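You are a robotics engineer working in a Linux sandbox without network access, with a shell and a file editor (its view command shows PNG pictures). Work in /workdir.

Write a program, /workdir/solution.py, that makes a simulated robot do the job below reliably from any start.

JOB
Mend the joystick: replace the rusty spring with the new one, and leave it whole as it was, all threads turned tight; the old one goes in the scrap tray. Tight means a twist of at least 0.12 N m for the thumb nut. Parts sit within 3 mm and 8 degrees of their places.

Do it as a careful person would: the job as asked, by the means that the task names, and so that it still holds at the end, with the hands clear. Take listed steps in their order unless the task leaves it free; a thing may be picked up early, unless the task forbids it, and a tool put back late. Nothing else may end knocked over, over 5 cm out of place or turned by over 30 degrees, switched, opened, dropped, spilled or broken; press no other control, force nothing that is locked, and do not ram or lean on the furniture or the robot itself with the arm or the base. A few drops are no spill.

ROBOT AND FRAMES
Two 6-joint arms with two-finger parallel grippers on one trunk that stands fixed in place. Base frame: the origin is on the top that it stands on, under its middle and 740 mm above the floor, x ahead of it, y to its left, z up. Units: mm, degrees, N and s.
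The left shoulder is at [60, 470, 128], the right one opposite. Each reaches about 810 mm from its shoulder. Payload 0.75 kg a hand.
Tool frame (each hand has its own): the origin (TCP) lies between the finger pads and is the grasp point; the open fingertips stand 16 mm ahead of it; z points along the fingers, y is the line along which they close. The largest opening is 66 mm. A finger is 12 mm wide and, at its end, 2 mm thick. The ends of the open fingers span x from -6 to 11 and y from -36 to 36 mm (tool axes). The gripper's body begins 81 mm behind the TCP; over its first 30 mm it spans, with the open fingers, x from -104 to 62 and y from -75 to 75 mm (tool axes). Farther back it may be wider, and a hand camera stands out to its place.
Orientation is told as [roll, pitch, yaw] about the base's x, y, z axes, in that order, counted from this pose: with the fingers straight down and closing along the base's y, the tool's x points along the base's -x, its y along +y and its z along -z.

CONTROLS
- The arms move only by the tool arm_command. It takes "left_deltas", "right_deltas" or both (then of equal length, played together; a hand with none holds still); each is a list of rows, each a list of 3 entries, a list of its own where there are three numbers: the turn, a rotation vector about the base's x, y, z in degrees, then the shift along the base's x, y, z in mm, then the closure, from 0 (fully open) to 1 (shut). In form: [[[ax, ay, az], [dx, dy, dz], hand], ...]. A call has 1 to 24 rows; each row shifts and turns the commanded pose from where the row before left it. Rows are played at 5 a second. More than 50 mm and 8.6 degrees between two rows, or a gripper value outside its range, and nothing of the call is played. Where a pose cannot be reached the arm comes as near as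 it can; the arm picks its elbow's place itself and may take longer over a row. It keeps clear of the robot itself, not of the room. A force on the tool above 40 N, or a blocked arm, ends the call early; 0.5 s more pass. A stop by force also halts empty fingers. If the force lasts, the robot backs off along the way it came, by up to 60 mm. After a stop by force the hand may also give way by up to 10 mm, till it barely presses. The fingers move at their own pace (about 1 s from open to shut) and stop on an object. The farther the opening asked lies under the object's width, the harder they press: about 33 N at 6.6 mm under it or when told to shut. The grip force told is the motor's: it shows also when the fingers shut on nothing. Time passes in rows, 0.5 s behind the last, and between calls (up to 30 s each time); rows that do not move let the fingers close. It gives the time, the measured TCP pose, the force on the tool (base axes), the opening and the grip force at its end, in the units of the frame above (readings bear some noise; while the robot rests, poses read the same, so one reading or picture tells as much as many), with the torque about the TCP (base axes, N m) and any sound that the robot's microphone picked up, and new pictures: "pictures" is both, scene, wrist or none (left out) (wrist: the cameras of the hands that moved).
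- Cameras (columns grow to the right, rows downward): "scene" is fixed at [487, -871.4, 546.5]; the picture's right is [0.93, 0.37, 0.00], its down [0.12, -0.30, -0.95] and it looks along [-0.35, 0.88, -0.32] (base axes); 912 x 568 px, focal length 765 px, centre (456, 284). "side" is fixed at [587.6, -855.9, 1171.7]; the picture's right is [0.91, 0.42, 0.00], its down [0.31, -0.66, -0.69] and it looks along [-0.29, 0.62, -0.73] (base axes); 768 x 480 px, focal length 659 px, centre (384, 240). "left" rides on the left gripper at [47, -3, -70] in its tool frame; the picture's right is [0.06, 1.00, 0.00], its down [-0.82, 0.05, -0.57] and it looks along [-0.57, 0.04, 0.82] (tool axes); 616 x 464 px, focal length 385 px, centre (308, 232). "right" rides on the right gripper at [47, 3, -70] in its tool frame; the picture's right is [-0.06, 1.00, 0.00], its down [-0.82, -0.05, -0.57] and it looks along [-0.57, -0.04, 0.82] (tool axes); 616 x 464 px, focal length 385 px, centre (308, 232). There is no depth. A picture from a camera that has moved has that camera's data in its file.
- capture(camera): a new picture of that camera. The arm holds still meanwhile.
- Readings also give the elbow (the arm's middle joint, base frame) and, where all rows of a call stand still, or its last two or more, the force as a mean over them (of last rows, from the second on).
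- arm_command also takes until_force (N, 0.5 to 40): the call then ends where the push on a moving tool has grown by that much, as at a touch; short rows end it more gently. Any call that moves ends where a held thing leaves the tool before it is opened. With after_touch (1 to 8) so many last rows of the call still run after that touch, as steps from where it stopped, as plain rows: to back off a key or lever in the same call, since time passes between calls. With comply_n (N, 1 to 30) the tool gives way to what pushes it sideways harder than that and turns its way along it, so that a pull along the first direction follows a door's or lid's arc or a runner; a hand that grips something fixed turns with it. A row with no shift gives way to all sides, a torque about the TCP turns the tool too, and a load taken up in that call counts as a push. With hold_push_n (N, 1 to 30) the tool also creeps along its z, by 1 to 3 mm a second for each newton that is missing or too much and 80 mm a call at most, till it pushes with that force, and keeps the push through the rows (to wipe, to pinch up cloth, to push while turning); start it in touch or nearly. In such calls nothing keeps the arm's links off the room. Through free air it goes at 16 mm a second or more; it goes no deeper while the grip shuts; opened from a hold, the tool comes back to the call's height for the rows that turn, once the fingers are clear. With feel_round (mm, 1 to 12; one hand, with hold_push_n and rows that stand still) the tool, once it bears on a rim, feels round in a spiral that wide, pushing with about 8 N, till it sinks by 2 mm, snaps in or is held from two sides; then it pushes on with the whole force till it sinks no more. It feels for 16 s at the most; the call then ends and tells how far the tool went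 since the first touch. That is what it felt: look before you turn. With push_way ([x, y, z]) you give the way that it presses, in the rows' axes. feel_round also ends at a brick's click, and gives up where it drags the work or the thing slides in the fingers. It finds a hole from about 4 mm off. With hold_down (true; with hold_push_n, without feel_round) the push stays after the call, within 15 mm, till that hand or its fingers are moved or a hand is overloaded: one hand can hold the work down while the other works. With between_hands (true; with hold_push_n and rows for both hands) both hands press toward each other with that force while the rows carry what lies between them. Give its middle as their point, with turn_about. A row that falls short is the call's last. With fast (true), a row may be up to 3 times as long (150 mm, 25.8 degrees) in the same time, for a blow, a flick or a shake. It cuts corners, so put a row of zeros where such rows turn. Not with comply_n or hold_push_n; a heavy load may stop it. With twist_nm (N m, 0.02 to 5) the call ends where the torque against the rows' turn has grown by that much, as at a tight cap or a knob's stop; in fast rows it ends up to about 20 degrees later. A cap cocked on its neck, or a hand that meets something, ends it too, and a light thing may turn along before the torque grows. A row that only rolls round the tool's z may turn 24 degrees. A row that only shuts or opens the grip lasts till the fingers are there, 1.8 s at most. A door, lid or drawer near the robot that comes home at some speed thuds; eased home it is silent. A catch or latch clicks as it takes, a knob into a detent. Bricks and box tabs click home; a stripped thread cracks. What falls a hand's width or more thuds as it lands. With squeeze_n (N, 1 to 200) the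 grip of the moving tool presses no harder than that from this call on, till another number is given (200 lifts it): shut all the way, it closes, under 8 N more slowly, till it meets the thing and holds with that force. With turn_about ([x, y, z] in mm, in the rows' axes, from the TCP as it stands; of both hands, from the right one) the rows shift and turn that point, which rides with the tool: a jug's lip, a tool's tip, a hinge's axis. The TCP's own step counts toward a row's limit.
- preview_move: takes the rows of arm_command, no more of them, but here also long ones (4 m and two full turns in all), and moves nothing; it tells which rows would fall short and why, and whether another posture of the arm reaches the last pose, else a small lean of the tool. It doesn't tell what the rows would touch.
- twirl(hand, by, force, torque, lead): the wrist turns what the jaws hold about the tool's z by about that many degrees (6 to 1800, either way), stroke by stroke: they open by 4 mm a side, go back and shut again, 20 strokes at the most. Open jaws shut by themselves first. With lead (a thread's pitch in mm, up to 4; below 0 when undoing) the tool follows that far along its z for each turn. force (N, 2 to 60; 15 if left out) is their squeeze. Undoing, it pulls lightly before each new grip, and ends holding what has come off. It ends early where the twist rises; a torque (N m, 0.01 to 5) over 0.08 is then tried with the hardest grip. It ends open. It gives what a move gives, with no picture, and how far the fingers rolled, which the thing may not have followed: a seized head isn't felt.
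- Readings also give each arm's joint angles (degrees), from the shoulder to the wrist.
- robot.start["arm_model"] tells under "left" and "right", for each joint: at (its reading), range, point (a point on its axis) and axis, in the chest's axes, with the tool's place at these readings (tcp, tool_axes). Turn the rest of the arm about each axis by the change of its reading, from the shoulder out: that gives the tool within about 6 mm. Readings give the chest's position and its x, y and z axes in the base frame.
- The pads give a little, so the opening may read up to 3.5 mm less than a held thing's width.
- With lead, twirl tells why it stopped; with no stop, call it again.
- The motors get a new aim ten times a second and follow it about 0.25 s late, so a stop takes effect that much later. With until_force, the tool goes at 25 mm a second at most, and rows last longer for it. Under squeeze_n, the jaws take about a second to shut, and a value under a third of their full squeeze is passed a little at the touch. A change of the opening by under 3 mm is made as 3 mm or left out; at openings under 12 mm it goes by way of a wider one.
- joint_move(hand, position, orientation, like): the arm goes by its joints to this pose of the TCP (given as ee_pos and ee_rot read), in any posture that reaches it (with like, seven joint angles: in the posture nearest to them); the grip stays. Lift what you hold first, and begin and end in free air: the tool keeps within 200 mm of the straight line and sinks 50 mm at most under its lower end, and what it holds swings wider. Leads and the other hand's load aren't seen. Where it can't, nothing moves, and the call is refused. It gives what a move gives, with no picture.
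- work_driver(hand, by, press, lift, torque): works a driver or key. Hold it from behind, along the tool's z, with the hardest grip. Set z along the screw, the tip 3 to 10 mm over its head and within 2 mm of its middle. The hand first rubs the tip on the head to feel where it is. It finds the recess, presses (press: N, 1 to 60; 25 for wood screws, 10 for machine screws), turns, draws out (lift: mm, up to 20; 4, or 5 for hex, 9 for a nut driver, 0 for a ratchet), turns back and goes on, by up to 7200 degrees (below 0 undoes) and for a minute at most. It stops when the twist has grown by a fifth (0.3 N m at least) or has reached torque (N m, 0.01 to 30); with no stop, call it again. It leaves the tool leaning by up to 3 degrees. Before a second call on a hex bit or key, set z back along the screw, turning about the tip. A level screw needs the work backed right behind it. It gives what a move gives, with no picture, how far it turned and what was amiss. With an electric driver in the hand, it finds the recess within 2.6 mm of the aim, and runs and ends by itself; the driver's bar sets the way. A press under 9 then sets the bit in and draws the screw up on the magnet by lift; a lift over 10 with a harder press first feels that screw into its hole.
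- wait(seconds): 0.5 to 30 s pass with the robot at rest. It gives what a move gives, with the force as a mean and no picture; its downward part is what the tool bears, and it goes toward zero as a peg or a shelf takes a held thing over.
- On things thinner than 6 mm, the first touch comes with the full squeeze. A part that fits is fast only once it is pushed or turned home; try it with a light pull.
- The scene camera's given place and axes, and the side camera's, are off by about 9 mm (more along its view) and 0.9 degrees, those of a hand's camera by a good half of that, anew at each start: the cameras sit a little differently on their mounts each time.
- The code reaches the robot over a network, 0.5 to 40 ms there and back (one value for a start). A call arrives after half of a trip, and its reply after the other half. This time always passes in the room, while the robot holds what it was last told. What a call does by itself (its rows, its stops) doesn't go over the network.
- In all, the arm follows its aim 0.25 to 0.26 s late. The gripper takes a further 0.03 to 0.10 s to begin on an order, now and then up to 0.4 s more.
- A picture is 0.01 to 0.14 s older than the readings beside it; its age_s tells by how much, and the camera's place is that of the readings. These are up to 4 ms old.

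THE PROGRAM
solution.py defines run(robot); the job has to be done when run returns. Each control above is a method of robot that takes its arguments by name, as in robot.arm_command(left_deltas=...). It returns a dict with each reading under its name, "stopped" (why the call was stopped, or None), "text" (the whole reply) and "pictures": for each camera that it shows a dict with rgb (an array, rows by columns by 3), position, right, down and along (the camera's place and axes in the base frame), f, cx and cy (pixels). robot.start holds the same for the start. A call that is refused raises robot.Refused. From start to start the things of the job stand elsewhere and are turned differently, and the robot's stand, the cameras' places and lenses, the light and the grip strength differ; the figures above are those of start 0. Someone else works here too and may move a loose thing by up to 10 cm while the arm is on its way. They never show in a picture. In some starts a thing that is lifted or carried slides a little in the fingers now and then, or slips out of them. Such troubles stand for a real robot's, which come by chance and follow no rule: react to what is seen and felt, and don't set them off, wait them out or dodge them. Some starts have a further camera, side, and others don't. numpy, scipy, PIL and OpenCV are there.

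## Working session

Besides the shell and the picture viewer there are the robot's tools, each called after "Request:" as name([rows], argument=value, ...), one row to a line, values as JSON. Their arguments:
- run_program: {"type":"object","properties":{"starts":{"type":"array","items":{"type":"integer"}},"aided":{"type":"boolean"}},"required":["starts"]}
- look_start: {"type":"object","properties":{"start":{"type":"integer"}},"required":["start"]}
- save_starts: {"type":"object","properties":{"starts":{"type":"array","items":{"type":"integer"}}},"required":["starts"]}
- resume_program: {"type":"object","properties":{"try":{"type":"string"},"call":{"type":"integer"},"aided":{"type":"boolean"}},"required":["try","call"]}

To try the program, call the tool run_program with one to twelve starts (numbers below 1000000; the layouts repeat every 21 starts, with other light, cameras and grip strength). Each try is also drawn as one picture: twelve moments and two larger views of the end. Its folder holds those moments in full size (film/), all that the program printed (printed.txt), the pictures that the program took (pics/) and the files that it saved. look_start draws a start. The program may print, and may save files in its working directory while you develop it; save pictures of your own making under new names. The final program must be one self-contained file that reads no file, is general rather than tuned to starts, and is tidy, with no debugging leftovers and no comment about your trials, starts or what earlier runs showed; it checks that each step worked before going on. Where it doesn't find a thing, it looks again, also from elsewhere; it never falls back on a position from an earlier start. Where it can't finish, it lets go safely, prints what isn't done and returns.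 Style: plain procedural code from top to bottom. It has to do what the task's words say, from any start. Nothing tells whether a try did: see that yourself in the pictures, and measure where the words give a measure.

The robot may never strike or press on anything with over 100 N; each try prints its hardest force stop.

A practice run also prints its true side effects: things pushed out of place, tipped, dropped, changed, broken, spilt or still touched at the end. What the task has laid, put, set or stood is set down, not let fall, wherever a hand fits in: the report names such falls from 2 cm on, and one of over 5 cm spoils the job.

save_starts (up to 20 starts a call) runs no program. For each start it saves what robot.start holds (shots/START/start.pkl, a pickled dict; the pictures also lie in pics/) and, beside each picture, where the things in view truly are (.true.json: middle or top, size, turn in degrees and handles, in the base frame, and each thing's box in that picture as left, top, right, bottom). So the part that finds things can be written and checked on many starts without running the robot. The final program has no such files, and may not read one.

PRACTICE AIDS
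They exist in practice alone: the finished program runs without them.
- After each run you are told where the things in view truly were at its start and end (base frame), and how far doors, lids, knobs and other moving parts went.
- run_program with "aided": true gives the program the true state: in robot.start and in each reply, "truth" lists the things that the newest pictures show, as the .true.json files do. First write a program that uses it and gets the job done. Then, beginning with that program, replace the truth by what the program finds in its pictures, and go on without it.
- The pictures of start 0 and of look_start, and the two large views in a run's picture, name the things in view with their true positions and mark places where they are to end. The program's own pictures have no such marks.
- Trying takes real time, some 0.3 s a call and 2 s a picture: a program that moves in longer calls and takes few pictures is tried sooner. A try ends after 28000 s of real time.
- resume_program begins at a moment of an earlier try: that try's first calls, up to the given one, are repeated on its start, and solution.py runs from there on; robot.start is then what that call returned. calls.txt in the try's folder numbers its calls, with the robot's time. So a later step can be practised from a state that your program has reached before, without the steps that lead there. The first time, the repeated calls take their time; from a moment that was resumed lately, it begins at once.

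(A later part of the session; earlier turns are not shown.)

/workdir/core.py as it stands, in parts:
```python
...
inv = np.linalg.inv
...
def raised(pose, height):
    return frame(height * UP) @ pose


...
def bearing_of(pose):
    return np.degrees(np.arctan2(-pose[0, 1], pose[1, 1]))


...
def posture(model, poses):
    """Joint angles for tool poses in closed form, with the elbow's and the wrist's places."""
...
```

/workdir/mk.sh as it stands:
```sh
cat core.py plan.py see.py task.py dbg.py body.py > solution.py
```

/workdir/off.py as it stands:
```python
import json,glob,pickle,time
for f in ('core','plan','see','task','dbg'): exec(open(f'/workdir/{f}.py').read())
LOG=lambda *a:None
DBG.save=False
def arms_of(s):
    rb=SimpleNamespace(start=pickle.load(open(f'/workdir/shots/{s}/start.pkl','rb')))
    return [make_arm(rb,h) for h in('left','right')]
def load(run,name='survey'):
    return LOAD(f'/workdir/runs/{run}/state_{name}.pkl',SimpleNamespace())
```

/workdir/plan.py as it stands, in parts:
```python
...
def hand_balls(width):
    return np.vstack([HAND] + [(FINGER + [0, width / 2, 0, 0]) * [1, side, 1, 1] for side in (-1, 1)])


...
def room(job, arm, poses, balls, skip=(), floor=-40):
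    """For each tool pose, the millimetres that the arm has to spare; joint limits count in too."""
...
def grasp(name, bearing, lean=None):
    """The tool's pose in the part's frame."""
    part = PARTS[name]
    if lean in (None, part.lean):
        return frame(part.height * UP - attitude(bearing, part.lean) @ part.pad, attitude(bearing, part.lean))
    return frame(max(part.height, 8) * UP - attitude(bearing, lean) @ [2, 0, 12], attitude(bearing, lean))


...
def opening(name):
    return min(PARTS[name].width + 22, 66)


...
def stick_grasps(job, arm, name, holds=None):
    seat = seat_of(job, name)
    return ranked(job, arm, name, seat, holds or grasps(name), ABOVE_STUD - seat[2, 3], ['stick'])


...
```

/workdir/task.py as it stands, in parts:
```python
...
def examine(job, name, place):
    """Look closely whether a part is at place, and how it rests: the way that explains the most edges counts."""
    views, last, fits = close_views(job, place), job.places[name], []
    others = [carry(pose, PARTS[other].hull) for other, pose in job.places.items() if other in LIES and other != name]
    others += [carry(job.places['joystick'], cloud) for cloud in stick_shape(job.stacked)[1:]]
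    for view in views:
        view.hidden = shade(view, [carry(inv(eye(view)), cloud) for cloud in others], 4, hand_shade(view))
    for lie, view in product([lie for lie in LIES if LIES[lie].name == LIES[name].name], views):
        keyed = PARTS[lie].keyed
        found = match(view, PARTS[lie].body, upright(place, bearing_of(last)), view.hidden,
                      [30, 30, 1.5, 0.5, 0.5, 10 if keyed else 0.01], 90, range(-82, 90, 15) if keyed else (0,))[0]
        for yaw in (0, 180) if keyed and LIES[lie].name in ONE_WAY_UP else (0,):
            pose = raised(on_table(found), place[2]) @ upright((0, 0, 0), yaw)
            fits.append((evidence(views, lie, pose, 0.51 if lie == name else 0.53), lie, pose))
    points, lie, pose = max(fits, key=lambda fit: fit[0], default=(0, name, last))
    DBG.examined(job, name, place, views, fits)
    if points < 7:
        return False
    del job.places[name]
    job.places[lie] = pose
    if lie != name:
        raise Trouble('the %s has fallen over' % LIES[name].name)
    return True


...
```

```bash
cd /workdir && sed -i 's/    if points < 7:/    if points < 5:/' task.py && cp tmp/body_main.py body.py && sh mk.sh && python3 lint.py; python3 -c "import ast;ast.parse(open('solution.py').read())"; cat lint.py; cat lg.sh; df -h /workdir | tail -1; du -sh runs
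```

```text
unused local in PIC {'arm'}
unused top [] dup set()
import ast,builtins,sys
src=open(sys.argv[1] if len(sys.argv)>1 else '/workdir/solution.py').read(); t=ast.parse(src)
top=set(dir(builtins)); defs=[]
for n in t.body:
    if isinstance(n,(ast.FunctionDef,ast.ClassDef)): top.add(n.name); defs.append(n.name)
    else:
        for x in ast.walk(n):
            if isinstance(x,ast.Name) and isinstance(x.ctx,ast.Store): top.add(x.id); defs.append(x.id)
            if isinstance(x,ast.alias): top.add((x.asname or x.name).split('.')[0]); defs.append((x.asname or x.name))
used={x.id for x in ast.walk(t) if isinstance(x,ast.Name) and isinstance(x.ctx,ast.Load)}
for n in t.body:
    if isinstance(n,ast.FunctionDef):
        loc={x.id for x in ast.walk(n) if isinstance(x,ast.Name) and isinstance(x.ctx,ast.Store)}|{x.arg for x in ast.walk(n) if isinstance(x,ast.arg)}
        own=loc|{x.name for x in ast.walk(n) if isinstance(x,(ast.FunctionDef,ast.ExceptHandler))}
        ld={x.id for x in ast.walk(n) if isinstance(x,ast.Name) and isinstance(x.ctx,ast.Load)}
        if ld-own-top: print('undefined in',n.name,ld-own-top)
        if loc-ld-{'_'}: print('unused local in',n.name,loc-ld-{'_'})
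print('unused top',[d for d in defs if d not in used and d!='run'],'dup',{d for d in defs if defs.count(d)>1})
#!/bin/sh
# lg.sh run from-pattern [n]
sed -n "/$2/,\$p" runs/$1/log.txt | grep -v "CHECKPOINT" | sed 's/ t[0-9]*\]/]/; s/  */ /g; s/\[ /[/g; s/ \]/]/g; s/-0\. /0 /g; s/\. / /g' | cut -c1-150 | head -${3:-60}
/dev/vda        252G  3.9G   78G   5% /
2.2G	runs
```

Request:
run_program(starts=[28,25,42,51,44,45,48,50,53,54,55,56])

```text
start 28: the program ran to its end; ended at 1048 s after 791 calls; force stops 0; side effects: none; picture: runs/041_start28/film.png
truly, at the start (base frame, mm): new spring middle [143.0, 226.0, 15.0], turned 92.0 degrees; spring cup middle [150.0, 100.0, 88.0], turned -90.0 degrees; spacer collar middle [150.0, 100.0, 104.0], turned -90.0 degrees; hand rest middle [150.0, 100.0, 120.0], turned -90.0 degrees; rubber grip middle [150.0, 100.0, 158.0], turned -90.0 degrees; stick head middle [148.0, 100.0, 204.0], turned -90.0 degrees; thumb nut middle [150.0, 100.0, 229.0], turned -90.0 degrees; end cap middle [150.0, 100.0, 246.0], turned -90.0 degrees; rusty spring middle [150.0, 100.0, 65.0], turned -90.0 degrees; scrap top [80.0, -200.0, 4.0], turned -90.0 degrees; joystick leaflet middle [390.0, 277.0, 133.0], turned -89.0 degrees; pliers middle [453.0, -443.0, 8.0], turned -75.0 degrees; torch middle [600.0, -400.0, 22.0], turned -100.0 degrees; joystick base middle [150.0, 100.0, 123.0], turned -90.0 degrees
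truly, at the end (base frame, mm): new spring middle [150.0, 101.0, 65.0], turned -138.0 degrees; spring cup middle [150.0, 103.0, 88.0], turned -80.0 degrees; spacer collar middle [151.0, 102.0, 104.0], turned -86.0 degrees; hand rest middle [150.0, 102.0, 120.0], turned -90.0 degrees; rubber grip middle [224.0, 419.0, 30.0], turned 140.0 degrees; stick head middle [102.0, -68.0, 16.0], turned -160.0 degrees; end cap middle [12.0, 221.0, 8.0], turned -101.0 degrees; rusty spring middle [79.0, -200.0, 19.0], turned -44.0 degrees; scrap top [80.0, -200.0, 4.0], turned -90.0 degrees; joystick leaflet middle [390.0, 277.0, 133.0], turned -89.0 degrees; pliers middle [453.0, -443.0, 8.0], turned -75.0 degrees
FAILED Trouble('the grip could not be picked up') install grip 781
[l c761 v96 t1013] TROUBLE the grip could not be picked up
[l c765 v96 t1016] TROUBLE the grip could not be picked up
[l c769 v96 t1020] TROUBLE the grip could not be picked up
[l c773 v96 t1024] TROUBLE the grip could not be picked up
[l c777 v96 t1027] TROUBLE the grip could not be picked up
[l c781 v96 t1031] TROUBLE the grip could not be picked up

start 25: the program ran to its end; ended at 1269 s after 995 calls; force stops 0; side effects: none; picture: runs/041_start25/film.png
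truly, at the start (base frame, mm): new spring middle [36.0, 299.0, 15.0], turned -126.0 degrees; spring cup middle [150.0, 100.0, 88.0], turned -90.0 degrees; spacer collar middle [150.0, 100.0, 104.0], turned -90.0 degrees; hand rest middle [150.0, 100.0, 120.0], turned -90.0 degrees; rubber grip middle [150.0, 100.0, 158.0], turned -90.0 degrees; stick head middle [148.0, 100.0, 204.0], turned -90.0 degrees; thumb nut middle [150.0, 100.0, 229.0], turned -90.0 degrees; end cap middle [150.0, 100.0, 246.0], turned -90.0 degrees; rusty spring middle [150.0, 100.0, 65.0], turned -90.0 degrees; scrap top [80.0, -200.0, 4.0], turned -90.0 degrees; pliers middle [453.0, -443.0, 8.0], turned -75.0 degrees; joystick leaflet middle [387.0, 506.0, 133.0], turned -72.0 degrees; joystick base middle [150.0, 100.0, 123.0], turned -90.0 degrees; torch middle [600.0, -400.0, 22.0], turned -100.0 degrees
truly, at the end (base frame, mm): new spring middle [148.0, 105.0, 65.0], turned -26.0 degrees; spring cup middle [147.0, 105.0, 88.0], turned -98.0 degrees; spacer collar middle [147.0, 105.0, 104.0], turned -87.0 degrees; hand rest middle [147.0, 105.0, 120.0], turned -93.0 degrees; rubber grip middle [147.0, 105.0, 158.0], turned -94.0 degrees; stick head middle [146.0, 105.0, 204.0], turned -93.0 degrees; thumb nut middle [148.0, 105.0, 229.0], turned 125.0 degrees; end cap middle [148.0, 105.0, 246.0], turned -99.0 degrees; rusty spring middle [80.0, -199.0, 19.0], turned -43.0 degrees; scrap top [80.0, -200.0, 4.0], turned -90.0 degrees; joystick leaflet middle [387.0, 506.0, 133.0], turned -72.0 degrees; pliers middle [453.0, -443.0, 8.0], turned -75.0 degrees
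done True 991

start 42: the program ran to its end; ended at 1406 s after 1055 calls; force stops 0; side effects: none; picture: runs/041_start42/film.png
truly, at the start (base frame, mm): new spring middle [247.0, -160.0, 15.0], turned 172.0 degrees; spring cup middle [150.0, 100.0, 88.0], turned 90.0 degrees; spacer collar middle [150.0, 100.0, 104.0], turned 90.0 degrees; hand rest middle [150.0, 100.0, 120.0], turned 90.0 degrees; rubber grip middle [150.0, 100.0, 158.0], turned 90.0 degrees; stick head middle [152.0, 100.0, 204.0], turned 90.0 degrees; thumb nut middle [150.0, 100.0, 229.0], turned 90.0 degrees; end cap middle [150.0, 100.0, 246.0], turned 90.0 degrees; rusty spring middle [150.0, 100.0, 65.0], turned 90.0 degrees; scrap top [220.0, 400.0, 4.0], turned 90.0 degrees; scrap tray middle [220.0, 400.0, 13.0], turned 90.0 degrees
truly, at the end (base frame, mm): new spring middle [151.0, 101.0, 65.0], turned 59.0 degrees; spring cup middle [150.0, 102.0, 88.0], turned 91.0 degrees; spacer collar middle [150.0, 102.0, 104.0], turned 76.0 degrees; hand rest middle [150.0, 102.0, 120.0], turned 91.0 degrees; rubber grip middle [151.0, 102.0, 158.0], turned 91.0 degrees; stick head middle [152.0, 102.0, 204.0], turned 91.0 degrees; thumb nut middle [151.0, 102.0, 229.0], turned -49.0 degrees; end cap middle [151.0, 102.0, 246.0], turned 79.0 degrees; rusty spring middle [220.0, 399.0, 19.0], turned 90.0 degrees; scrap top [220.0, 400.0, 4.0], turned 90.0 degrees; scrap tray middle [220.0, 400.0, 13.0], turned 90.0 degrees
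done True 1051
[l c701 v93 t937] hunted collar [-49. 55.6 -0. 0. 0. -0. ]

start 51: the program ran to its end; ended at 1394 s after 1045 calls; force stops 0; side effects: none; picture: runs/041_start51/film.png
truly, at the start (base frame, mm): new spring middle [265.0, -185.0, 15.0], turned 167.0 degrees; spring cup middle [150.0, 100.0, 88.0], turned 90.0 degrees; spacer collar middle [150.0, 100.0, 104.0], turned 90.0 degrees; hand rest middle [150.0, 100.0, 120.0], turned 90.0 degrees; rubber grip middle [150.0, 100.0, 158.0], turned 90.0 degrees; stick head middle [152.0, 100.0, 204.0], turned 90.0 degrees; thumb nut middle [150.0, 100.0, 229.0], turned 90.0 degrees; end cap middle [150.0, 100.0, 246.0], turned 90.0 degrees; rusty spring middle [150.0, 100.0, 65.0], turned 90.0 degrees; scrap top [220.0, 400.0, 4.0], turned 90.0 degrees; scrap tray middle [220.0, 400.0, 13.0], turned 90.0 degrees; joystick base middle [150.0, 100.0, 123.0], turned 90.0 degrees
truly, at the end (base frame, mm): new spring middle [147.0, 112.0, 65.0], turned 39.0 degrees; spring cup middle [146.0, 113.0, 88.0], turned 96.0 degrees; spacer collar middle [146.0, 113.0, 104.0], turned 106.0 degrees; hand rest middle [146.0, 112.0, 120.0], turned 92.0 degrees; rubber grip middle [145.0, 112.0, 158.0], turned 92.0 degrees; stick head middle [147.0, 112.0, 204.0], turned 92.0 degrees; thumb nut middle [146.0, 112.0, 229.0], turned -66.0 degrees; end cap middle [146.0, 112.0, 246.0], turned 113.0 degrees; rusty spring middle [220.0, 402.0, 19.0], turned 105.0 degrees; scrap top [220.0, 400.0, 4.0], turned 90.0 degrees; scrap tray middle [220.0, 400.0, 13.0], turned 90.0 degrees
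done True 1041
[l c514 v68 t678] TROUBLE the old spring slipped out of the fingers
[l c514 v68 t678] SLIPPED old spring [151.8 106.3 104.4] width 10.0

start 44: the program ran to its end; ended at 1267 s after 940 calls; force stops 0; side effects: none; picture: runs/041_start44/film.png
truly, at the start (base frame, mm): new spring middle [135.0, 337.0, 15.0], turned -89.0 degrees; spring cup middle [100.0, 150.0, 88.0], turned -90.0 degrees; spacer collar middle [100.0, 150.0, 104.0], turned -90.0 degrees; hand rest middle [100.0, 150.0, 120.0], turned -90.0 degrees; rubber grip middle [100.0, 150.0, 158.0], turned -90.0 degrees; stick head middle [98.0, 150.0, 204.0], turned -90.0 degrees; thumb nut middle [100.0, 150.0, 229.0], turned -90.0 degrees; end cap middle [100.0, 150.0, 246.0], turned -90.0 degrees; rusty spring middle [100.0, 150.0, 65.0], turned -90.0 degrees; scrap top [30.0, -150.0, 4.0], turned -90.0 degrees; joystick leaflet middle [480.0, 418.0, 133.0], turned -93.0 degrees; pliers middle [403.0, -393.0, 8.0], turned -75.0 degrees; torch middle [550.0, -350.0, 22.0], turned -100.0 degrees
truly, at the end (base frame, mm): new spring middle [99.0, 154.0, 65.0], turned -70.0 degrees; spring cup middle [98.0, 155.0, 88.0], turned -92.0 degrees; spacer collar middle [99.0, 156.0, 104.0], turned -101.0 degrees; hand rest middle [99.0, 155.0, 120.0], turned -90.0 degrees; rubber grip middle [99.0, 156.0, 158.0], turned -90.0 degrees; stick head middle [97.0, 156.0, 204.0], turned -90.0 degrees; thumb nut middle [99.0, 155.0, 229.0], turned 148.0 degrees; end cap middle [99.0, 155.0, 246.0], turned -91.0 degrees; rusty spring middle [30.0, -150.0, 19.0], turned 149.0 degrees; scrap top [30.0, -150.0, 4.0], turned -90.0 degrees; joystick leaflet middle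 [480.0, 418.0, 133.0], turned -93.0 degrees; pliers middle [403.0, -393.0, 8.0], turned -75.0 degrees; torch middle [550.0, -350.0, 22.0], turned -100.0 degrees
done True 936

start 45: the program ran to its end; ended at 1420 s after 1069 calls; force stops 0; side effects: none; picture: runs/041_start45/film.png
truly, at the start (base frame, mm): new spring middle [97.0, 287.0, 15.0], turned -51.0 degrees; spring cup middle [100.0, 150.0, 88.0], turned -90.0 degrees; spacer collar middle [100.0, 150.0, 104.0], turned -90.0 degrees; hand rest middle [100.0, 150.0, 120.0], turned -90.0 degrees; rubber grip middle [100.0, 150.0, 158.0], turned -90.0 degrees; stick head middle [98.0, 150.0, 204.0], turned -90.0 degrees; thumb nut middle [100.0, 150.0, 229.0], turned -90.0 degrees; end cap middle [100.0, 150.0, 246.0], turned -90.0 degrees; rusty spring middle [100.0, 150.0, 65.0], turned -90.0 degrees; scrap top [30.0, -150.0, 4.0], turned -90.0 degrees; pliers middle [403.0, -393.0, 8.0], turned -75.0 degrees; joystick leaflet middle [389.0, 527.0, 133.0], turned -102.0 degrees; torch middle [550.0, -350.0, 22.0], turned -100.0 degrees; joystick base middle [100.0, 150.0, 123.0], turned -90.0 degrees
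truly, at the end (base frame, mm): new spring middle [100.0, 150.0, 65.0], turned -51.0 degrees; spring cup middle [100.0, 151.0, 88.0], turned -90.0 degrees; spacer collar middle [100.0, 151.0, 104.0], turned -94.0 degrees; hand rest middle [99.0, 149.0, 120.0], turned -90.0 degrees; rubber grip middle [99.0, 149.0, 158.0], turned -90.0 degrees; stick head middle [98.0, 149.0, 204.0], turned -90.0 degrees; thumb nut middle [100.0, 150.0, 229.0], turned 115.0 degrees; end cap middle [100.0, 150.0, 246.0], turned -92.0 degrees; rusty spring middle [30.0, -150.0, 19.0], turned 166.0 degrees; scrap top [30.0, -150.0, 4.0], turned -90.0 degrees; joystick leaflet middle [389.0, 527.0, 133.0], turned -102.0 degrees; pliers middle [403.0, -393.0, 8.0], turned -75.0 degrees; torch middle [550.0, -350.0, 22.0], turned -100.0 degrees
done True 1065
[l c532 v70 t668] TROUBLE the old spring slipped out of the fingers
[r c532 v70 t702] SLIPPED old spring [100.7 151.4 110.3] width 10.2

start 48: the program ran to its end; ended at 1325 s after 977 calls; force stops 0; side effects: none; picture: runs/041_start48/film.png
truly, at the start (base frame, mm): new spring middle [78.0, 340.0, 15.0], turned 112.0 degrees; spring cup middle [150.0, 150.0, 88.0], turned -90.0 degrees; spacer collar middle [150.0, 150.0, 104.0], turned -90.0 degrees; hand rest middle [150.0, 150.0, 120.0], turned -90.0 degrees; rubber grip middle [150.0, 150.0, 158.0], turned -90.0 degrees; stick head middle [148.0, 150.0, 204.0], turned -90.0 degrees; thumb nut middle [150.0, 150.0, 229.0], turned -90.0 degrees; end cap middle [150.0, 150.0, 246.0], turned -90.0 degrees; rusty spring middle [150.0, 150.0, 65.0], turned -90.0 degrees; scrap top [80.0, -150.0, 4.0], turned -90.0 degrees; joystick leaflet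 middle [480.0, 362.0, 133.0], turned -105.0 degrees; pliers middle [453.0, -393.0, 8.0], turned -75.0 degrees; joystick base middle [150.0, 150.0, 123.0], turned -90.0 degrees; torch middle [600.0, -350.0, 22.0], turned -100.0 degrees
truly, at the end (base frame, mm): new spring middle [152.0, 153.0, 65.0], turned -151.0 degrees; spring cup middle [151.0, 153.0, 88.0], turned -87.0 degrees; spacer collar middle [151.0, 154.0, 104.0], turned -87.0 degrees; hand rest middle [152.0, 153.0, 120.0], turned -88.0 degrees; rubber grip middle [151.0, 153.0, 158.0], turned -88.0 degrees; stick head middle [150.0, 153.0, 204.0], turned -87.0 degrees; thumb nut middle [151.0, 153.0, 229.0], turned 111.0 degrees; end cap middle [151.0, 153.0, 246.0], turned -90.0 degrees; rusty spring middle [79.0, -150.0, 19.0], turned 19.0 degrees; scrap top [80.0, -150.0, 4.0], turned -90.0 degrees; joystick leaflet middle [480.0, 362.0, 133.0], turned -105.0 degrees; pliers middle [453.0, -393.0, 8.0], turned -75.0 degrees
done True 973

start 50: the program ran to its end; ended at 998 s after 737 calls; force stops 0; side effects: none; picture: runs/041_start50/film.png
truly, at the start (base frame, mm): new spring middle [21.0, 267.0, 15.0], turned -41.0 degrees; spring cup middle [150.0, 100.0, 88.0], turned -90.0 degrees; spacer collar middle [150.0, 100.0, 104.0], turned -90.0 degrees; hand rest middle [150.0, 100.0, 120.0], turned -90.0 degrees; rubber grip middle [150.0, 100.0, 158.0], turned -90.0 degrees; stick head middle [148.0, 100.0, 204.0], turned -90.0 degrees; thumb nut middle [150.0, 100.0, 229.0], turned -90.0 degrees; end cap middle [150.0, 100.0, 246.0], turned -90.0 degrees; rusty spring middle [150.0, 100.0, 65.0], turned -90.0 degrees; scrap top [80.0, -200.0, 4.0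], turned -90.0 degrees; joystick leaflet middle [370.0, 342.0, 133.0], turned -83.0 degrees; pliers middle [453.0, -443.0, 8.0], turned -75.0 degrees; torch middle [600.0, -400.0, 22.0], turned -100.0 degrees
truly, at the end (base frame, mm): new spring middle [150.0, 101.0, 65.0], turned -109.0 degrees; spring cup middle [151.0, 101.0, 88.0], turned -85.0 degrees; hand rest middle [406.0, -107.0, 8.0], turned -141.0 degrees; rubber grip middle [113.0, 269.0, 30.0], turned -158.0 degrees; stick head middle [207.0, 290.0, 16.0], turned 120.0 degrees; thumb nut middle [171.0, 234.0, 8.0], turned -67.0 degrees; end cap middle [26.0, 164.0, 8.0], turned 178.0 degrees; rusty spring middle [80.0, -200.0, 19.0], turned -41.0 degrees; scrap top [80.0, -200.0, 4.0], turned -90.0 degrees; joystick leaflet middle [370.0, 342.0, 133.0], turned -83.0 degrees; pliers middle [453.0, -443.0, 8.0], turned -75.0 degrees
FAILED Trouble('the collar on side 1 could not be picked up') install collar 728
[l c708 v93 t966] TROUBLE the collar has fallen over
[l c712 v93 t971] TROUBLE the collar on side 1 could not be picked up
[l c716 v93 t974] TROUBLE the collar on side 1 could not be picked up
[l c720 v93 t978] TROUBLE the collar on side 1 could not be picked up
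[l c724 v93 t982] TROUBLE the collar on side 1 could not be picked up
[l c728 v93 t986] TROUBLE the collar on side 1 could not be picked up

start 53: the program ran to its end; ended at 1346 s after 1024 calls; force stops 0; side effects: none; picture: runs/041_start53/film.png
truly, at the start (base frame, mm): new spring middle [139.0, 313.0, 15.0], turned 41.0 degrees; spring cup middle [150.0, 100.0, 88.0], turned -90.0 degrees; spacer collar middle [150.0, 100.0, 104.0], turned -90.0 degrees; hand rest middle [150.0, 100.0, 120.0], turned -90.0 degrees; rubber grip middle [150.0, 100.0, 158.0], turned -90.0 degrees; stick head middle [148.0, 100.0, 204.0], turned -90.0 degrees; thumb nut middle [150.0, 100.0, 229.0], turned -90.0 degrees; end cap middle [150.0, 100.0, 246.0], turned -90.0 degrees; rusty spring middle [150.0, 100.0, 65.0], turned -90.0 degrees; scrap top [80.0, -200.0, 4.0], turned -90.0 degrees; pliers middle [453.0, -443.0, 8.0], turned -75.0 degrees; joystick leaflet middle [416.0, 468.0, 133.0], turned -99.0 degrees; torch middle [600.0, -400.0, 22.0], turned -100.0 degrees
truly, at the end (base frame, mm): new spring middle [145.0, 105.0, 65.0], turned 178.0 degrees; spring cup middle [144.0, 106.0, 88.0], turned -80.0 degrees; spacer collar middle [144.0, 106.0, 104.0], turned -81.0 degrees; hand rest middle [144.0, 106.0, 120.0], turned -93.0 degrees; rubber grip middle [144.0, 106.0, 158.0], turned -93.0 degrees; stick head middle [142.0, 106.0, 204.0], turned -93.0 degrees; thumb nut middle [144.0, 106.0, 229.0], turned 105.0 degrees; end cap middle [144.0, 106.0, 246.0], turned -62.0 degrees; rusty spring middle [80.0, -199.0, 19.0], turned -41.0 degrees; scrap top [80.0, -200.0, 4.0], turned -90.0 degrees; joystick leaflet middle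 [416.0, 468.0, 133.0], turned -99.0 degrees; pliers middle [453.0, -443.0, 8.0], turned -75.0 degrees
done True 1020

start 54: the program ran to its end; ended at 1290 s after 978 calls; force stops 0; side effects: none; picture: runs/041_start54/film.png
truly, at the start (base frame, mm): new spring middle [22.0, 242.0, 15.0], turned -6.0 degrees; spring cup middle [150.0, 100.0, 88.0], turned -90.0 degrees; spacer collar middle [150.0, 100.0, 104.0], turned -90.0 degrees; hand rest middle [150.0, 100.0, 120.0], turned -90.0 degrees; rubber grip middle [150.0, 100.0, 158.0], turned -90.0 degrees; stick head middle [148.0, 100.0, 204.0], turned -90.0 degrees; thumb nut middle [150.0, 100.0, 229.0], turned -90.0 degrees; end cap middle [150.0, 100.0, 246.0], turned -90.0 degrees; rusty spring middle [150.0, 100.0, 65.0], turned -90.0 degrees; pliers middle [453.0, -443.0, 8.0], turned -75.0 degrees; joystick leaflet middle [425.0, 496.0, 133.0], turned -91.0 degrees; torch middle [600.0, -400.0, 22.0], turned -100.0 degrees; joystick base middle [150.0, 100.0, 123.0], turned -90.0 degrees
truly, at the end (base frame, mm): new spring middle [152.0, 104.0, 65.0], turned 117.0 degrees; spring cup middle [152.0, 104.0, 88.0], turned -87.0 degrees; spacer collar middle [152.0, 104.0, 104.0], turned -87.0 degrees; hand rest middle [152.0, 105.0, 120.0], turned -88.0 degrees; rubber grip middle [153.0, 104.0, 158.0], turned -88.0 degrees; stick head middle [151.0, 105.0, 204.0], turned -87.0 degrees; thumb nut middle [152.0, 104.0, 229.0], turned 118.0 degrees; end cap middle [152.0, 104.0, 246.0], turned -93.0 degrees; rusty spring middle [80.0, -199.0, 19.0], turned -41.0 degrees; scrap top [80.0, -200.0, 4.0], turned -90.0 degrees; joystick leaflet middle [425.0, 496.0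, 133.0], turned -91.0 degrees; pliers middle [453.0, -443.0, 8.0], turned -75.0 degrees
done True 974

start 55: the program ran to its end; ended at 1511 s after 1117 calls; force stops 0; side effects: none; picture: runs/041_start55/film.png
truly, at the start (base frame, mm): new spring middle [25.0, 151.0, 15.0], turned 126.0 degrees; spring cup middle [150.0, 50.0, 88.0], turned -90.0 degrees; spacer collar middle [150.0, 50.0, 104.0], turned -90.0 degrees; hand rest middle [150.0, 50.0, 120.0], turned -90.0 degrees; rubber grip middle [150.0, 50.0, 158.0], turned -90.0 degrees; stick head middle [148.0, 50.0, 204.0], turned -90.0 degrees; thumb nut middle [150.0, 50.0, 229.0], turned -90.0 degrees; end cap middle [150.0, 50.0, 246.0], turned -90.0 degrees; rusty spring middle [150.0, 50.0, 65.0], turned -90.0 degrees; scrap top [80.0, -250.0, 4.0], turned -90.0 degrees; pliers middle [453.0, -493.0, 8.0], turned -75.0 degrees; joystick base middle [150.0, 50.0, 123.0], turned -90.0 degrees; joystick leaflet middle [380.0, 416.0, 133.0], turned -92.0 degrees; torch middle [600.0, -450.0, 22.0], turned -100.0 degrees; scrap tray middle [80.0, -250.0, 13.0], turned -90.0 degrees
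truly, at the end (base frame, mm): new spring middle [148.0, 60.0, 65.0], turned -7.0 degrees; spring cup middle [147.0, 60.0, 88.0], turned -91.0 degrees; spacer collar middle [147.0, 60.0, 104.0], turned -91.0 degrees; hand rest middle [147.0, 60.0, 120.0], turned -93.0 degrees; rubber grip middle [147.0, 60.0, 158.0], turned -92.0 degrees; stick head middle [145.0, 60.0, 204.0], turned -92.0 degrees; thumb nut middle [147.0, 60.0, 229.0], turned 63.0 degrees; end cap middle [147.0, 60.0, 246.0], turned -80.0 degrees; rusty spring middle [81.0, -249.0, 19.0], turned -60.0 degrees; scrap top [80.0, -250.0, 4.0], turned -90.0 degrees; joystick leaflet middle [380.0, 416.0, 133.0], turned -92.0 degrees; pliers middle [453.0, -493.0, 8.0], turned -75.0 degrees
done True 1113

start 56: the program ran to its end; ended at 1394 s after 1058 calls; force stops 0; side effects: none; picture: runs/041_start56/film.png
truly, at the start (base frame, mm): new spring middle [50.0, 335.0, 15.0], turned -113.0 degrees; spring cup middle [150.0, 100.0, 88.0], turned -90.0 degrees; spacer collar middle [150.0, 100.0, 104.0], turned -90.0 degrees; hand rest middle [150.0, 100.0, 120.0], turned -90.0 degrees; rubber grip middle [150.0, 100.0, 158.0], turned -90.0 degrees; stick head middle [148.0, 100.0, 204.0], turned -90.0 degrees; thumb nut middle [150.0, 100.0, 229.0], turned -90.0 degrees; end cap middle [150.0, 100.0, 246.0], turned -90.0 degrees; rusty spring middle [150.0, 100.0, 65.0], turned -90.0 degrees; scrap top [80.0, -200.0, 4.0], turned -90.0 degrees; pliers middle [453.0, -443.0, 8.0], turned -75.0 degrees; joystick leaflet middle [457.0, 339.0, 133.0], turned -79.0 degrees; torch middle [600.0, -400.0, 22.0], turned -100.0 degrees
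truly, at the end (base frame, mm): new spring middle [148.0, 105.0, 65.0], turned -98.0 degrees; spring cup middle [148.0, 106.0, 88.0], turned -93.0 degrees; spacer collar middle [147.0, 106.0, 104.0], turned -100.0 degrees; hand rest middle [148.0, 105.0, 120.0], turned -93.0 degrees; rubber grip middle [147.0, 104.0, 158.0], turned -93.0 degrees; stick head middle [146.0, 104.0, 204.0], turned -93.0 degrees; thumb nut middle [148.0, 105.0, 229.0], turned 125.0 degrees; end cap middle [148.0, 105.0, 246.0], turned -75.0 degrees; rusty spring middle [81.0, -199.0, 19.0], turned -42.0 degrees; scrap top [80.0, -200.0, 4.0], turned -90.0 degrees; joystick leaflet middle [457.0, 339.0, 133.0], turned -79.0 degrees; pliers middle [453.0, -443.0, 8.0], turned -75.0 degrees
done True 1054
[l c604 v75 t795] hunted new spring [-57.3 -36.3 0. 0. 0. -0. ]
```

```bash
cd /workdir && sh lg.sh 041_start28 "===== install grip" 30; echo; sh lg.sh 041_start28 "===== remove grip" 30 | grep -v "  up\| up \| pull"; echo; sh lg.sh 041_start50 "===== install collar" 40
```

```text
[l c757 v96] ===== install grip
[l c761 v96] TROUBLE the grip could not be picked up
[l c765 v96] TROUBLE the grip could not be picked up
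[l c769 v96] TROUBLE the grip could not be picked up
[l c773 v96] TROUBLE the grip could not be picked up
[l c777 v96] TROUBLE the grip could not be picked up
[l c781 v96] TROUBLE the grip could not be picked up
Traceback (most recent call last):
 File "solution.py", line 1821, in run
 persist(job, step, name)
 ~~~~~~~^^^^^^^^^^^^^^^^^
 File "solution.py", line 1715, in persist
 return step(job, name)
 File "solution.py", line 1686, in install
 arm = fetch(job, name)
 File "solution.py", line 1661, in fetch
 raise Trouble('the %s could not be picked up' % name)
<run_path>.Trouble: the grip could not be picked up

[l c315 v45] ===== remove grip
[l c321 v46] stick 263 [0.92, 0.93] [0.4 0.3 -1.7 0 0 0.]
[l c325 v47] stick 514 [0.73, 0.73] [0.1 -0.3 -1.7 0 0.1 0.1]
[l c332 v47] closed on grip width 28.9 miss [0.4 -0.6 0.1 -0.2 0.1 -0.] F [2 0.1 4.5]
[l c337 v48] hold grip [0.92, 0.92] [-0.5 0.2 -2.5 0.1 0 0.1]
[l c337 v48] stick 330 [0.84, 0.84] [0 0 -1.6 0 0 -0.1]
[l c349 v49] hold grip [0.79, 0.82] [-0.1 -0.5 -3 -0.5 0.1 0.]
[l c352 v49] set down grip [-0.8 0.1 -0.4 0.1 0.5 0.2] F [1.2 0.2 4.2]
[l c357 v50] spot grip [0.91, 0.91] [-2.5 0.8 -2.4 -0.2 -0.4 0.2]
[l c357 v50] ===== remove rest
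[l c364 v51] stick 368 [0.94, 0.94] [-1 0.2 -1.8 -0.1 0 -0.]
[l c367 v52] stick 585 [0.93, 0.93] [0.1 -0.3 -1.9 -0.1 0.1 -0.1]
[l c370 v52] closed on rest width 54.7 miss [0.2 0 0.5 0.1 0 0.2] F [-1 0.3 2.9]
[l c375 v53] hold rest [0.62, 0.65] [0.1 0.2 -1.6 0 -0.1 0.1]
[l c375 v53] stick 213 [0.96, 0.96] [0 -0.1 -1.9 -0.1 0 0.1]

[l c647 v83] ===== install collar
[l c653 v84] spot collar [0.0, 0.0] [0 0.1 0 0 0 -0.]
[l c663 v85] no route to [488.9 57 90.] 136 room [32.1 -271.8]
[l c663 v85] no route to [460.3 41.4 90.] 101 room [32.1 -271.8]
[l c663 v85] no route to [503.4 86.2 90.] 171 room [32.1 -271.8]
[l c663 v85] no route to [519 28 150.] 136 room [32.1 -271.8]
[l c663 v85] no route to [468.3 0.4 150.] 101 room [32.1 -271.8]
[l c663 v85] no route to [544.6 79.7 150.] 171 room [32.1 -271.8]
[l c663 v85] no route to [554 -5.7 220.] 136 room [32.1 -271.8]
[l c663 v85] no route to [477.7 -47.3 220.] 101 room [32.1 -271.8]
[l c663 v85] no route to [592.7 72.2 220.] 171 room [32.1 -271.8]
[l c663 v85] no route to [616.6 -66 345.] 136 room [32.1 -271.8]
[l c663 v85] no route to [494.3 -132.6 345.] 101 room [32.1 -271.8]
[l c663 v85] no route to [678.5 58.7 345.] 171 room [32.1 -271.8]
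[l c663 v85] no route to [397.8 79.6 90.] 16 room [32.1 -14.]
[l c663 v85] no route to [398.6 112.2 90.] -19 room [32.1 -26.]
[l c663 v85] no route to [415.8 52.4 90.] 51 room [32.1 -9.8]
[l c669 v86] no route to [462.9 147.2 90.] -104 room [3.4 -26.]
[l c669 v86] no route to [490.7 130.2 90.] -139 room [3.4 -20.]
[l c669 v86] no route to [430.4 145.2 90.] -69 room [3.4 -26.]
[l c669 v86] no route to [472.9 187.7 150.] -104 room [3.4 -30.]
[l c669 v86] no route to [522.2 157.6 150.] -139 room [3.4 -26.]
[l c669 v86] no route to [415.4 184.1 150.] -69 room [3.4 -30.]
[l c669 v86] no route to [484.6 234.9 220.] -104 room [3.4 -22.]
[l c669 v86] no route to [558.8 189.6 220.] -139 room [3.4 -271.8]
[l c669 v86] no route to [397.9 229.5 220.] -69 room [3.4 -16.]
[l c669 v86] no route to [505.5 319.3 345.] -104 room [3.4 -271.8]
[l c669 v86] no route to [624.3 246.7 345.] -139 room [3.4 -271.8]
[l c675 v87] examine collar [449.9 94.6 0.] [86, 87] {'up': [(-1, 100)], 'on side 1': [(-12, 109)]}
[l c675 v87] no route to [457.6 37.1 345.] 52 room [49.6 -271.8]
[l c675 v87] no route to [245.5 -51.2 345.] 22 room [49.6 -271.8]
[l c696 v91] no route to [493.5 -3.8 90.] 132 room [68.3 -271.8]
[l c696 v91] no route to [463.9 -17.6 90.] 97 room [68.3 -271.8]
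[l c696 v91] no route to [509.8 24.4 90.] 167 room [68.3 -271.8]
[l c696 v91] no route to [521.6 -34.6 150.] 132 room [68.3 -271.8]
[l c696 v91] no route to [469.3 -59 150.] 97 room [68.3 -271.8]
[l c696 v91] no route to [550.5 15.3 150.] 167 room [68.3 -271.8]
[l c696 v91] no route to [554.5 -70.5 220.] 132 room [68.3 -271.8]
[l c696 v91] no route to [475.6 -107.2 220.] 97 room [68.3 -271.8]
[l c696 v91] no route to [598 4.8 220.] 167 room [68.3 -271.8]
```

```bash
cd /workdir && sh lg.sh 041_start50 "===== remove collar" 30| grep -v "  up\| up \| pull"; cat ov.py; grep -h CHECKPOINT runs/041_start50/log.txt runs/041_start28/log.txt | tr '\n' ';' | sed 's/CHECKPOINT//g'
```

```text
[l c411 v55] ===== remove collar
[l c417 v56] stick 359 [0.93, 0.93] [-0.6 -0.1 -0.1 0.1 -0.2 0.1]
[l c420 v57] stick 624 [0.8, 0.8] [0.8 0 0.2 0.1 -0.1 -0.]
[l c424 v57] closed on collar width 26.3 miss [-0.1 0.1 0.3 -0.2 0.2 -0.1] F [-0.6 2.1 0.6]
[l c430 v58] hold collar [0.23, 0.53] [-1.7 -0.2 -0.5 0.1 -0.2 -0.]
[l c430 v58] stick 344 [0.84, 0.84] [-0.3 -0.1 0.2 0 -0.2 -0.1]
[l c442 v59] hold collar [0.98, 0.99] [-0.1 0.1 0.9 0 0 -0.]
[l c445 v59] set down collar [1.3 0.4 3.8 0.3 -0.6 -0.2] F [-5.8 10.6 8.1]
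[l c451 v60] spot collar [0.68, 0.68] [-0.4 -0.2 2.8 0 0 0.]
[l c451 v60] ===== remove cup
[l c457 v61] stick 364 [0.97, 0.97] [-0.8 0 -0.1 0 -0.2 -0.]
[l c460 v62] stick 584 [0.76, 0.76] [0.8 0.1 0.2 0 -0.1 -0.1]
[l c464 v62] closed on cup width 36.1 miss [-0.7 -0.1 0.3 -0.1 0.2 0.1] F [-0.1 -1.8 5.2]
[l c469 v63] hold cup [0.57, 0.61] [-1.8 -0.1 1.3 -0.1 -0.1 0.]
[l c469 v63] stick 387 [0.76, 0.77] [0.1 -0.4 0.5 0 -0.1 0.]
import sys,cv2,pickle,numpy as np
# ov.py run v1 v2 ... : views with their fitted outlines; prefix c = central crop
run=sys.argv[1]; ims=[]; M=pickle.load(open(f'/workdir/runs/{run}/marks.pkl','rb'))
cols=[(0,0,255),(0,255,0),(0,255,255),(255,0,255),(255,255,0),(255,0,0)]
for a in sys.argv[2:]:
    v=int(a.lstrip('c')); im=cv2.imread(f'/workdir/runs/{run}/v{v:03d}.jpg'); s,o=1,np.zeros(2)
    if a[0]=='c': s,o=2,np.array([154,100]); im=cv2.resize(im[100:332,154:462],None,fx=2,fy=2,interpolation=cv2.INTER_CUBIC)
    for k,pts in enumerate(M.get(v,[])):
        for x,y in ((pts-o+.5)*s-.5).astype(int):
            if x>=0 and y>=0: im[y:y+2,x:x+2]=cols[k%6]
    cv2.putText(im,str(v),(5,20),0,.6,(255,255,255),2); ims.append(im)
n=min(3,len(ims)); ims+=[ims[0]*0]*(-len(ims)%n)
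cv2.imwrite('/workdir/tmp/m.png',cv2.resize(np.vstack([np.hstack(ims[i:i+n]) for i in range(0,len(ims),n)]),None,fx=.8,fy=.8,interpolation=cv2.INTER_AREA))
 survey call 128; make_room_newspring call 128; remove_cap call 128; remove_nut call 175; remove_head call 290; remove_grip call 327; remove_rest call 370; remove_collar call 411; remove_cup call 451; remove_oldspring call 493; install_newspring call 541; install_cup call 595; install_collar call 647; failed call 728; survey call 129; make_room_newspring call 129; remove_cap call 129; remove_nut call 175; remove_head call 275; remove_grip call 315; remove_rest call 357; remove_collar call 397; remove_cup call 444; remove_oldspring call 489; install_newspring call 543; install_cup call 601; install_collar call 658; install_rest call 709; install_grip call 757; failed call 781;
```

```bash
cd /workdir && sh lg.sh 041_start50 "===== install collar" 400 | grep -v "no route" | head -20; python3 ov.py 041_start50 59 60 84 86 92 93; cat tmp/cm.py
```

```text
[l c647 v83] ===== install collar
[l c653 v84] spot collar [0.0, 0.0] [0 0.1 0 0 0 -0.]
[l c675 v87] examine collar [449.9 94.6 0.] [86, 87] {'up': [(-1, 100)], 'on side 1': [(-12, 109)]}
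[l c708 v93] examine collar [456.9 36.2 0.] [92, 93] {'up': [(4, 100)], 'on side 1': [(6, 13), (-1, 125)]}
[l c708 v93] TROUBLE the collar has fallen over
[l c712 v93] TROUBLE the collar on side 1 could not be picked up
[l c716 v93] TROUBLE the collar on side 1 could not be picked up
[l c720 v93] TROUBLE the collar on side 1 could not be picked up
[l c724 v93] TROUBLE the collar on side 1 could not be picked up
[l c728 v93] TROUBLE the collar on side 1 could not be picked up
Traceback (most recent call last):
 File "solution.py", line 1821, in run
 persist(job, step, name)
 ~~~~~~~^^^^^^^^^^^^^^^^^
 File "solution.py", line 1714, in persist
 turn_over(job, fallen[0])
 ~~~~~~~~~^^^^^^^^^^^^^^^^
 File "solution.py", line 1666, in turn_over
 arm, after = fetch(job, lie), LIES[lie].after
 ~~~~~^^^^^^^^^^
exec(open('/workdir/off.py').read())
ims=[]
for a in sys.argv[1:]:
    run,state=a.split(':'); job=load(run,state)
    if state=='survey': map_clutter(job)
    h=(job.clutter==0).sum(2)*CELL
    im=cv2.applyColorMap(np.clip(h/282*255,0,255).astype(np.uint8),cv2.COLORMAP_JET); im[h==0]=255
    if hasattr(job,'bare'): im[(h==0)&(job.bare==0)]=190
    im=cv2.resize(im,None,fx=3,fy=3,interpolation=cv2.INTER_NEAREST)
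    px=lambda p:(int((p[1]+630)/2),int((p[0]+210)/2))
    for n,p in job.places.items():
        cv2.polylines(im,[cv2.convexHull(np.array([px(q) for q in carry(p,PARTS[n].hull)]))],True,(0,120,0),1); cv2.putText(im,n,px(p[:3,3]),0,.4,(0,0,0),1)
    cv2.line(im,px((0,-630)),px((0,630)),(0,0,0),1); cv2.putText(im,a,(5,400),0,.6,(0,0,0),2)
    ims.append(im)
n=min(2,len(ims)); ims+=[ims[0]*0]*(-len(ims)%n)
cv2.imwrite('/workdir/tmp/m.png',np.vstack([np.hstack(ims[i:i+n]) for i in range(0,len(ims),n)]))
```

View /workdir/tmp/m.png

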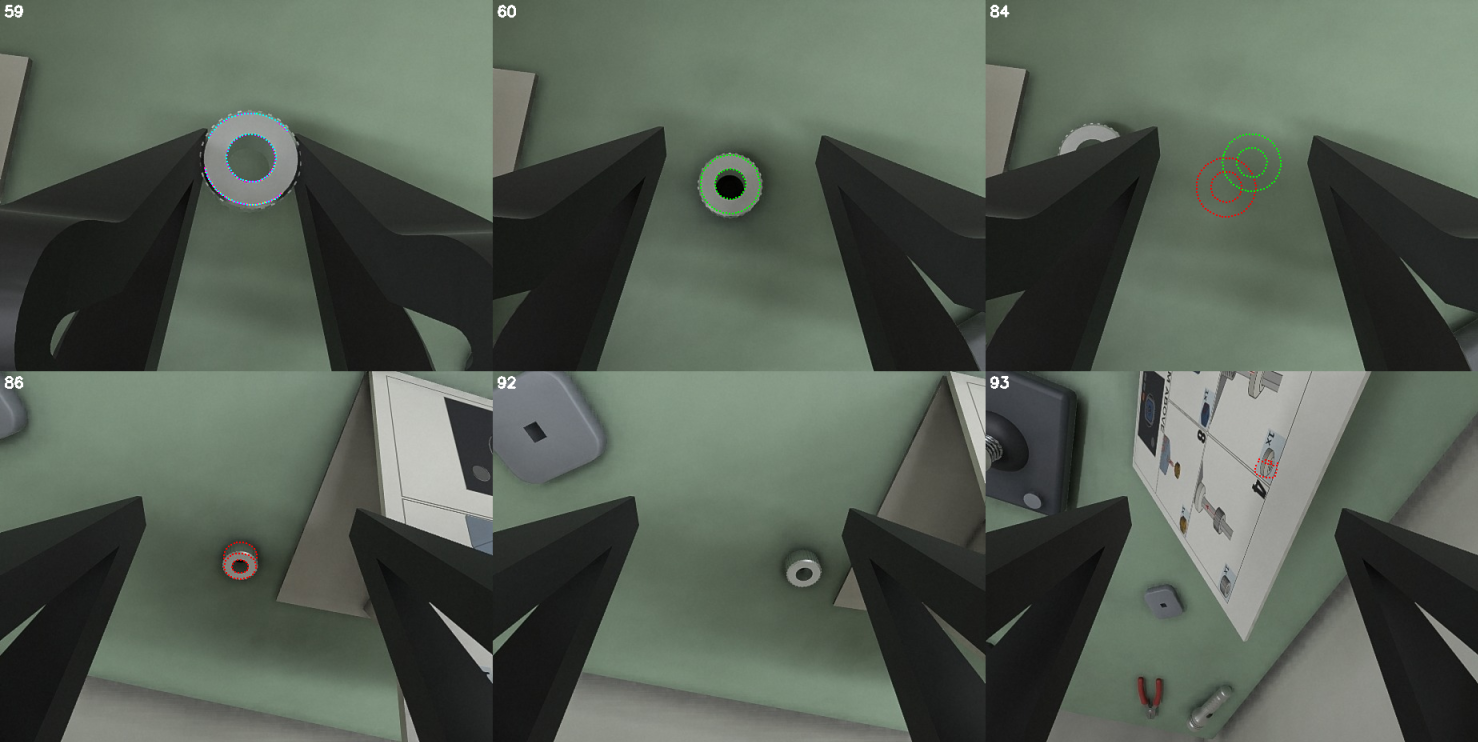

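```bash
cd /workdir && cat off.py && python3 tmp/cm.py 041_start28:failed 041_start50:install_newspring 041_start55:install_newspring 041_start42:install_newspring
```

```text
import json,glob,pickle,time
for f in ('core','plan','see','task','dbg'): exec(open(f'/workdir/{f}.py').read())
LOG=lambda *a:None
DBG.save=False
def arms_of(s):
    rb=SimpleNamespace(start=pickle.load(open(f'/workdir/shots/{s}/start.pkl','rb')))
    return [make_arm(rb,h) for h in('left','right')]
def load(run,name='survey'):
    return LOAD(f'/workdir/runs/{run}/state_{name}.pkl',SimpleNamespace())
```

View /workdir/tmp/m.png

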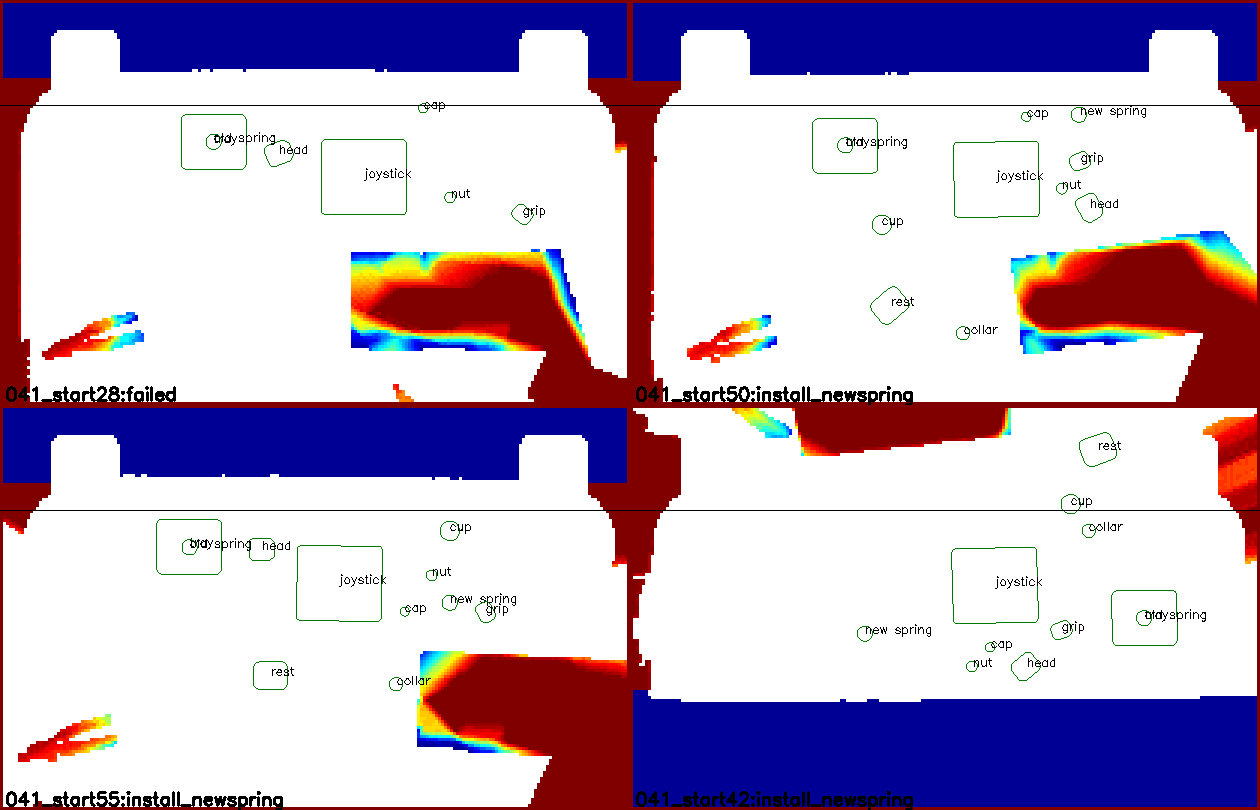

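```bash
cd /workdir && cat > tmp/d28.py <<'E'
exec(open('/workdir/off.py').read())
job=load('041_start28','install_grip')
arm=job.arms[0]
print(job.places['grip'][:3,3],bearing_of(job.places['grip']))
print('stick',[round(bearing_of(h)) for h in stick_grasps(job,arm,'grip')])
for b in (90,270):
    t=job.places['grip']@grasp('grip',b)
    col=np.array([raised(t,h) for h in np.linspace(0,60,5)])
    print(b,room(job,arm,col,hand_balls(opening('grip')),['grip']))
    print(posture(arm.model,inv(arm.mount)@col)[0]-arm.offsets)
for lean in (-30,0,20,32,44):
  for b in (0,90,180,270):
    t=job.places['grip']@grasp('grip',b,lean)
    col=np.array([raised(t,h) for h in np.linspace(0,60,5)])
    print(lean,b,[room(job,a,col,hand_balls(opening('grip')),['grip']) for a in job.arms])
E
python3 tmp/d28.py
```

```text
[218.7 415.    0. ] 140.19654360237536
stick [90, -90]
90 [ 1.7 16.  12.4 10.5 10. ]
[[  22.3  -26.1  150.9   -5.6   53.8 -106.5]
 [  22.3  -28.4  149.    -5.6   58.  -106.5]
 [  22.4  -30.4  147.    -5.5   62.  -106.5]
 [  22.4  -32.   144.9   -5.5   65.7 -106.5]
 [  22.4  -33.4  142.6   -5.5   69.4 -106.5]]
270 [0.3 0.3 2.5 4.  4. ]
[[ 21.  -25.8 150.7  -5.6  53.7  72.2]
 [ 21.  -28.1 148.8  -5.6  57.9  72.2]
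 [ 21.1 -30.  146.8  -5.5  61.8  72.2]
 [ 21.1 -31.7 144.7  -5.5  65.6  72.2]
 [ 21.2 -33.1 142.4  -5.5  69.2  72.2]]
-30 0 [array([-34. , -34. , -34. , -31.5, -20. ]), array([-283.3, -283.3, -283.3, -283.3, -283.3])]
-30 90 [array([ -6.1,  -9. , -26. , -26. , -26. ]), array([-283.3, -283.3, -283.3, -283.3, -283.3])]
-30 180 [array([-291. , -242.6, -192.3, -140.3,  -86.9]), array([-283.3, -283.3, -283.3, -283.3, -283.3])]
-30 270 [array([-43.1,  -8.3,  13.9,  17.8,  26. ]), array([-283.3, -283.3, -283.3, -283.3, -283.3])]
0 0 [array([-10.5,  -5.8,   4.9,  16. ,  16.4]), array([-283.3, -283.3, -283.3, -283.3, -283.3])]
0 90 [array([ 1.7, 16. , 12.4, 10.5, 10. ]), array([-283.3, -283.3, -283.3, -283.3, -283.3])]
0 180 [array([-32., -26., -32., -32., -32.]), array([-283.3, -283.3, -283.3, -283.3, -283.3])]
0 270 [array([0.3, 0.3, 2.5, 4. , 4. ]), array([-283.3, -283.3, -283.3, -283.3, -283.3])]
20 0 [array([-193.6, -147. ,  -98.3,  -47.8,   -1.1]), array([-283.3, -283.3, -283.3, -283.3, -283.3])]
20 90 [array([-29.5,   8.8,  15.5,  20.4,  29.1]), array([-283.3, -283.3, -283.3, -283.3, -283.3])]
20 180 [array([-32., -26., -32., -32., -32.]), array([-283.3, -283.3, -283.3, -283.3, -283.3])]
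20 270 [array([ -1.3, -11.3, -17.5, -20. , -20. ]), array([-283.3, -283.3, -283.3, -283.3, -283.3])]
32 0 [array([-323.7, -275.1, -224.4, -172.1, -118.5]), array([-283.3, -283.3, -283.3, -283.3, -283.3])]
32 90 [array([-45.6, -12.4,  13.2,  14.8,  21.2]), array([-283.3, -283.3, -283.3, -283.3, -283.3])]
32 180 [array([-34., -34., -34., -34., -32.]), array([-283.3, -283.3, -283.3, -283.3, -283.3])]
32 270 [array([ -6.1,  -8. , -26. , -26. , -26. ]), array([-283.3, -283.3, -283.3, -283.3, -283.3])]
44 0 [array([-441.9, -394.8, -345.1, -293.4, -240.3]), array([-283.3, -283.3, -283.3, -283.3, -283.3])]
44 90 [array([-44.1, -19.1,   9.5,  14.6,  16.4]), array([-283.3, -283.3, -283.3, -283.3, -283.3])]
44 180 [array([-34., -34., -34., -34., -34.]), array([-283.3, -283.3, -283.3, -283.3, -283.3])]
44 270 [array([-14. , -12.6, -17.5, -26. , -26. ]), array([-283.3, -283.3, -283.3, -283.3, -283.3])]
```

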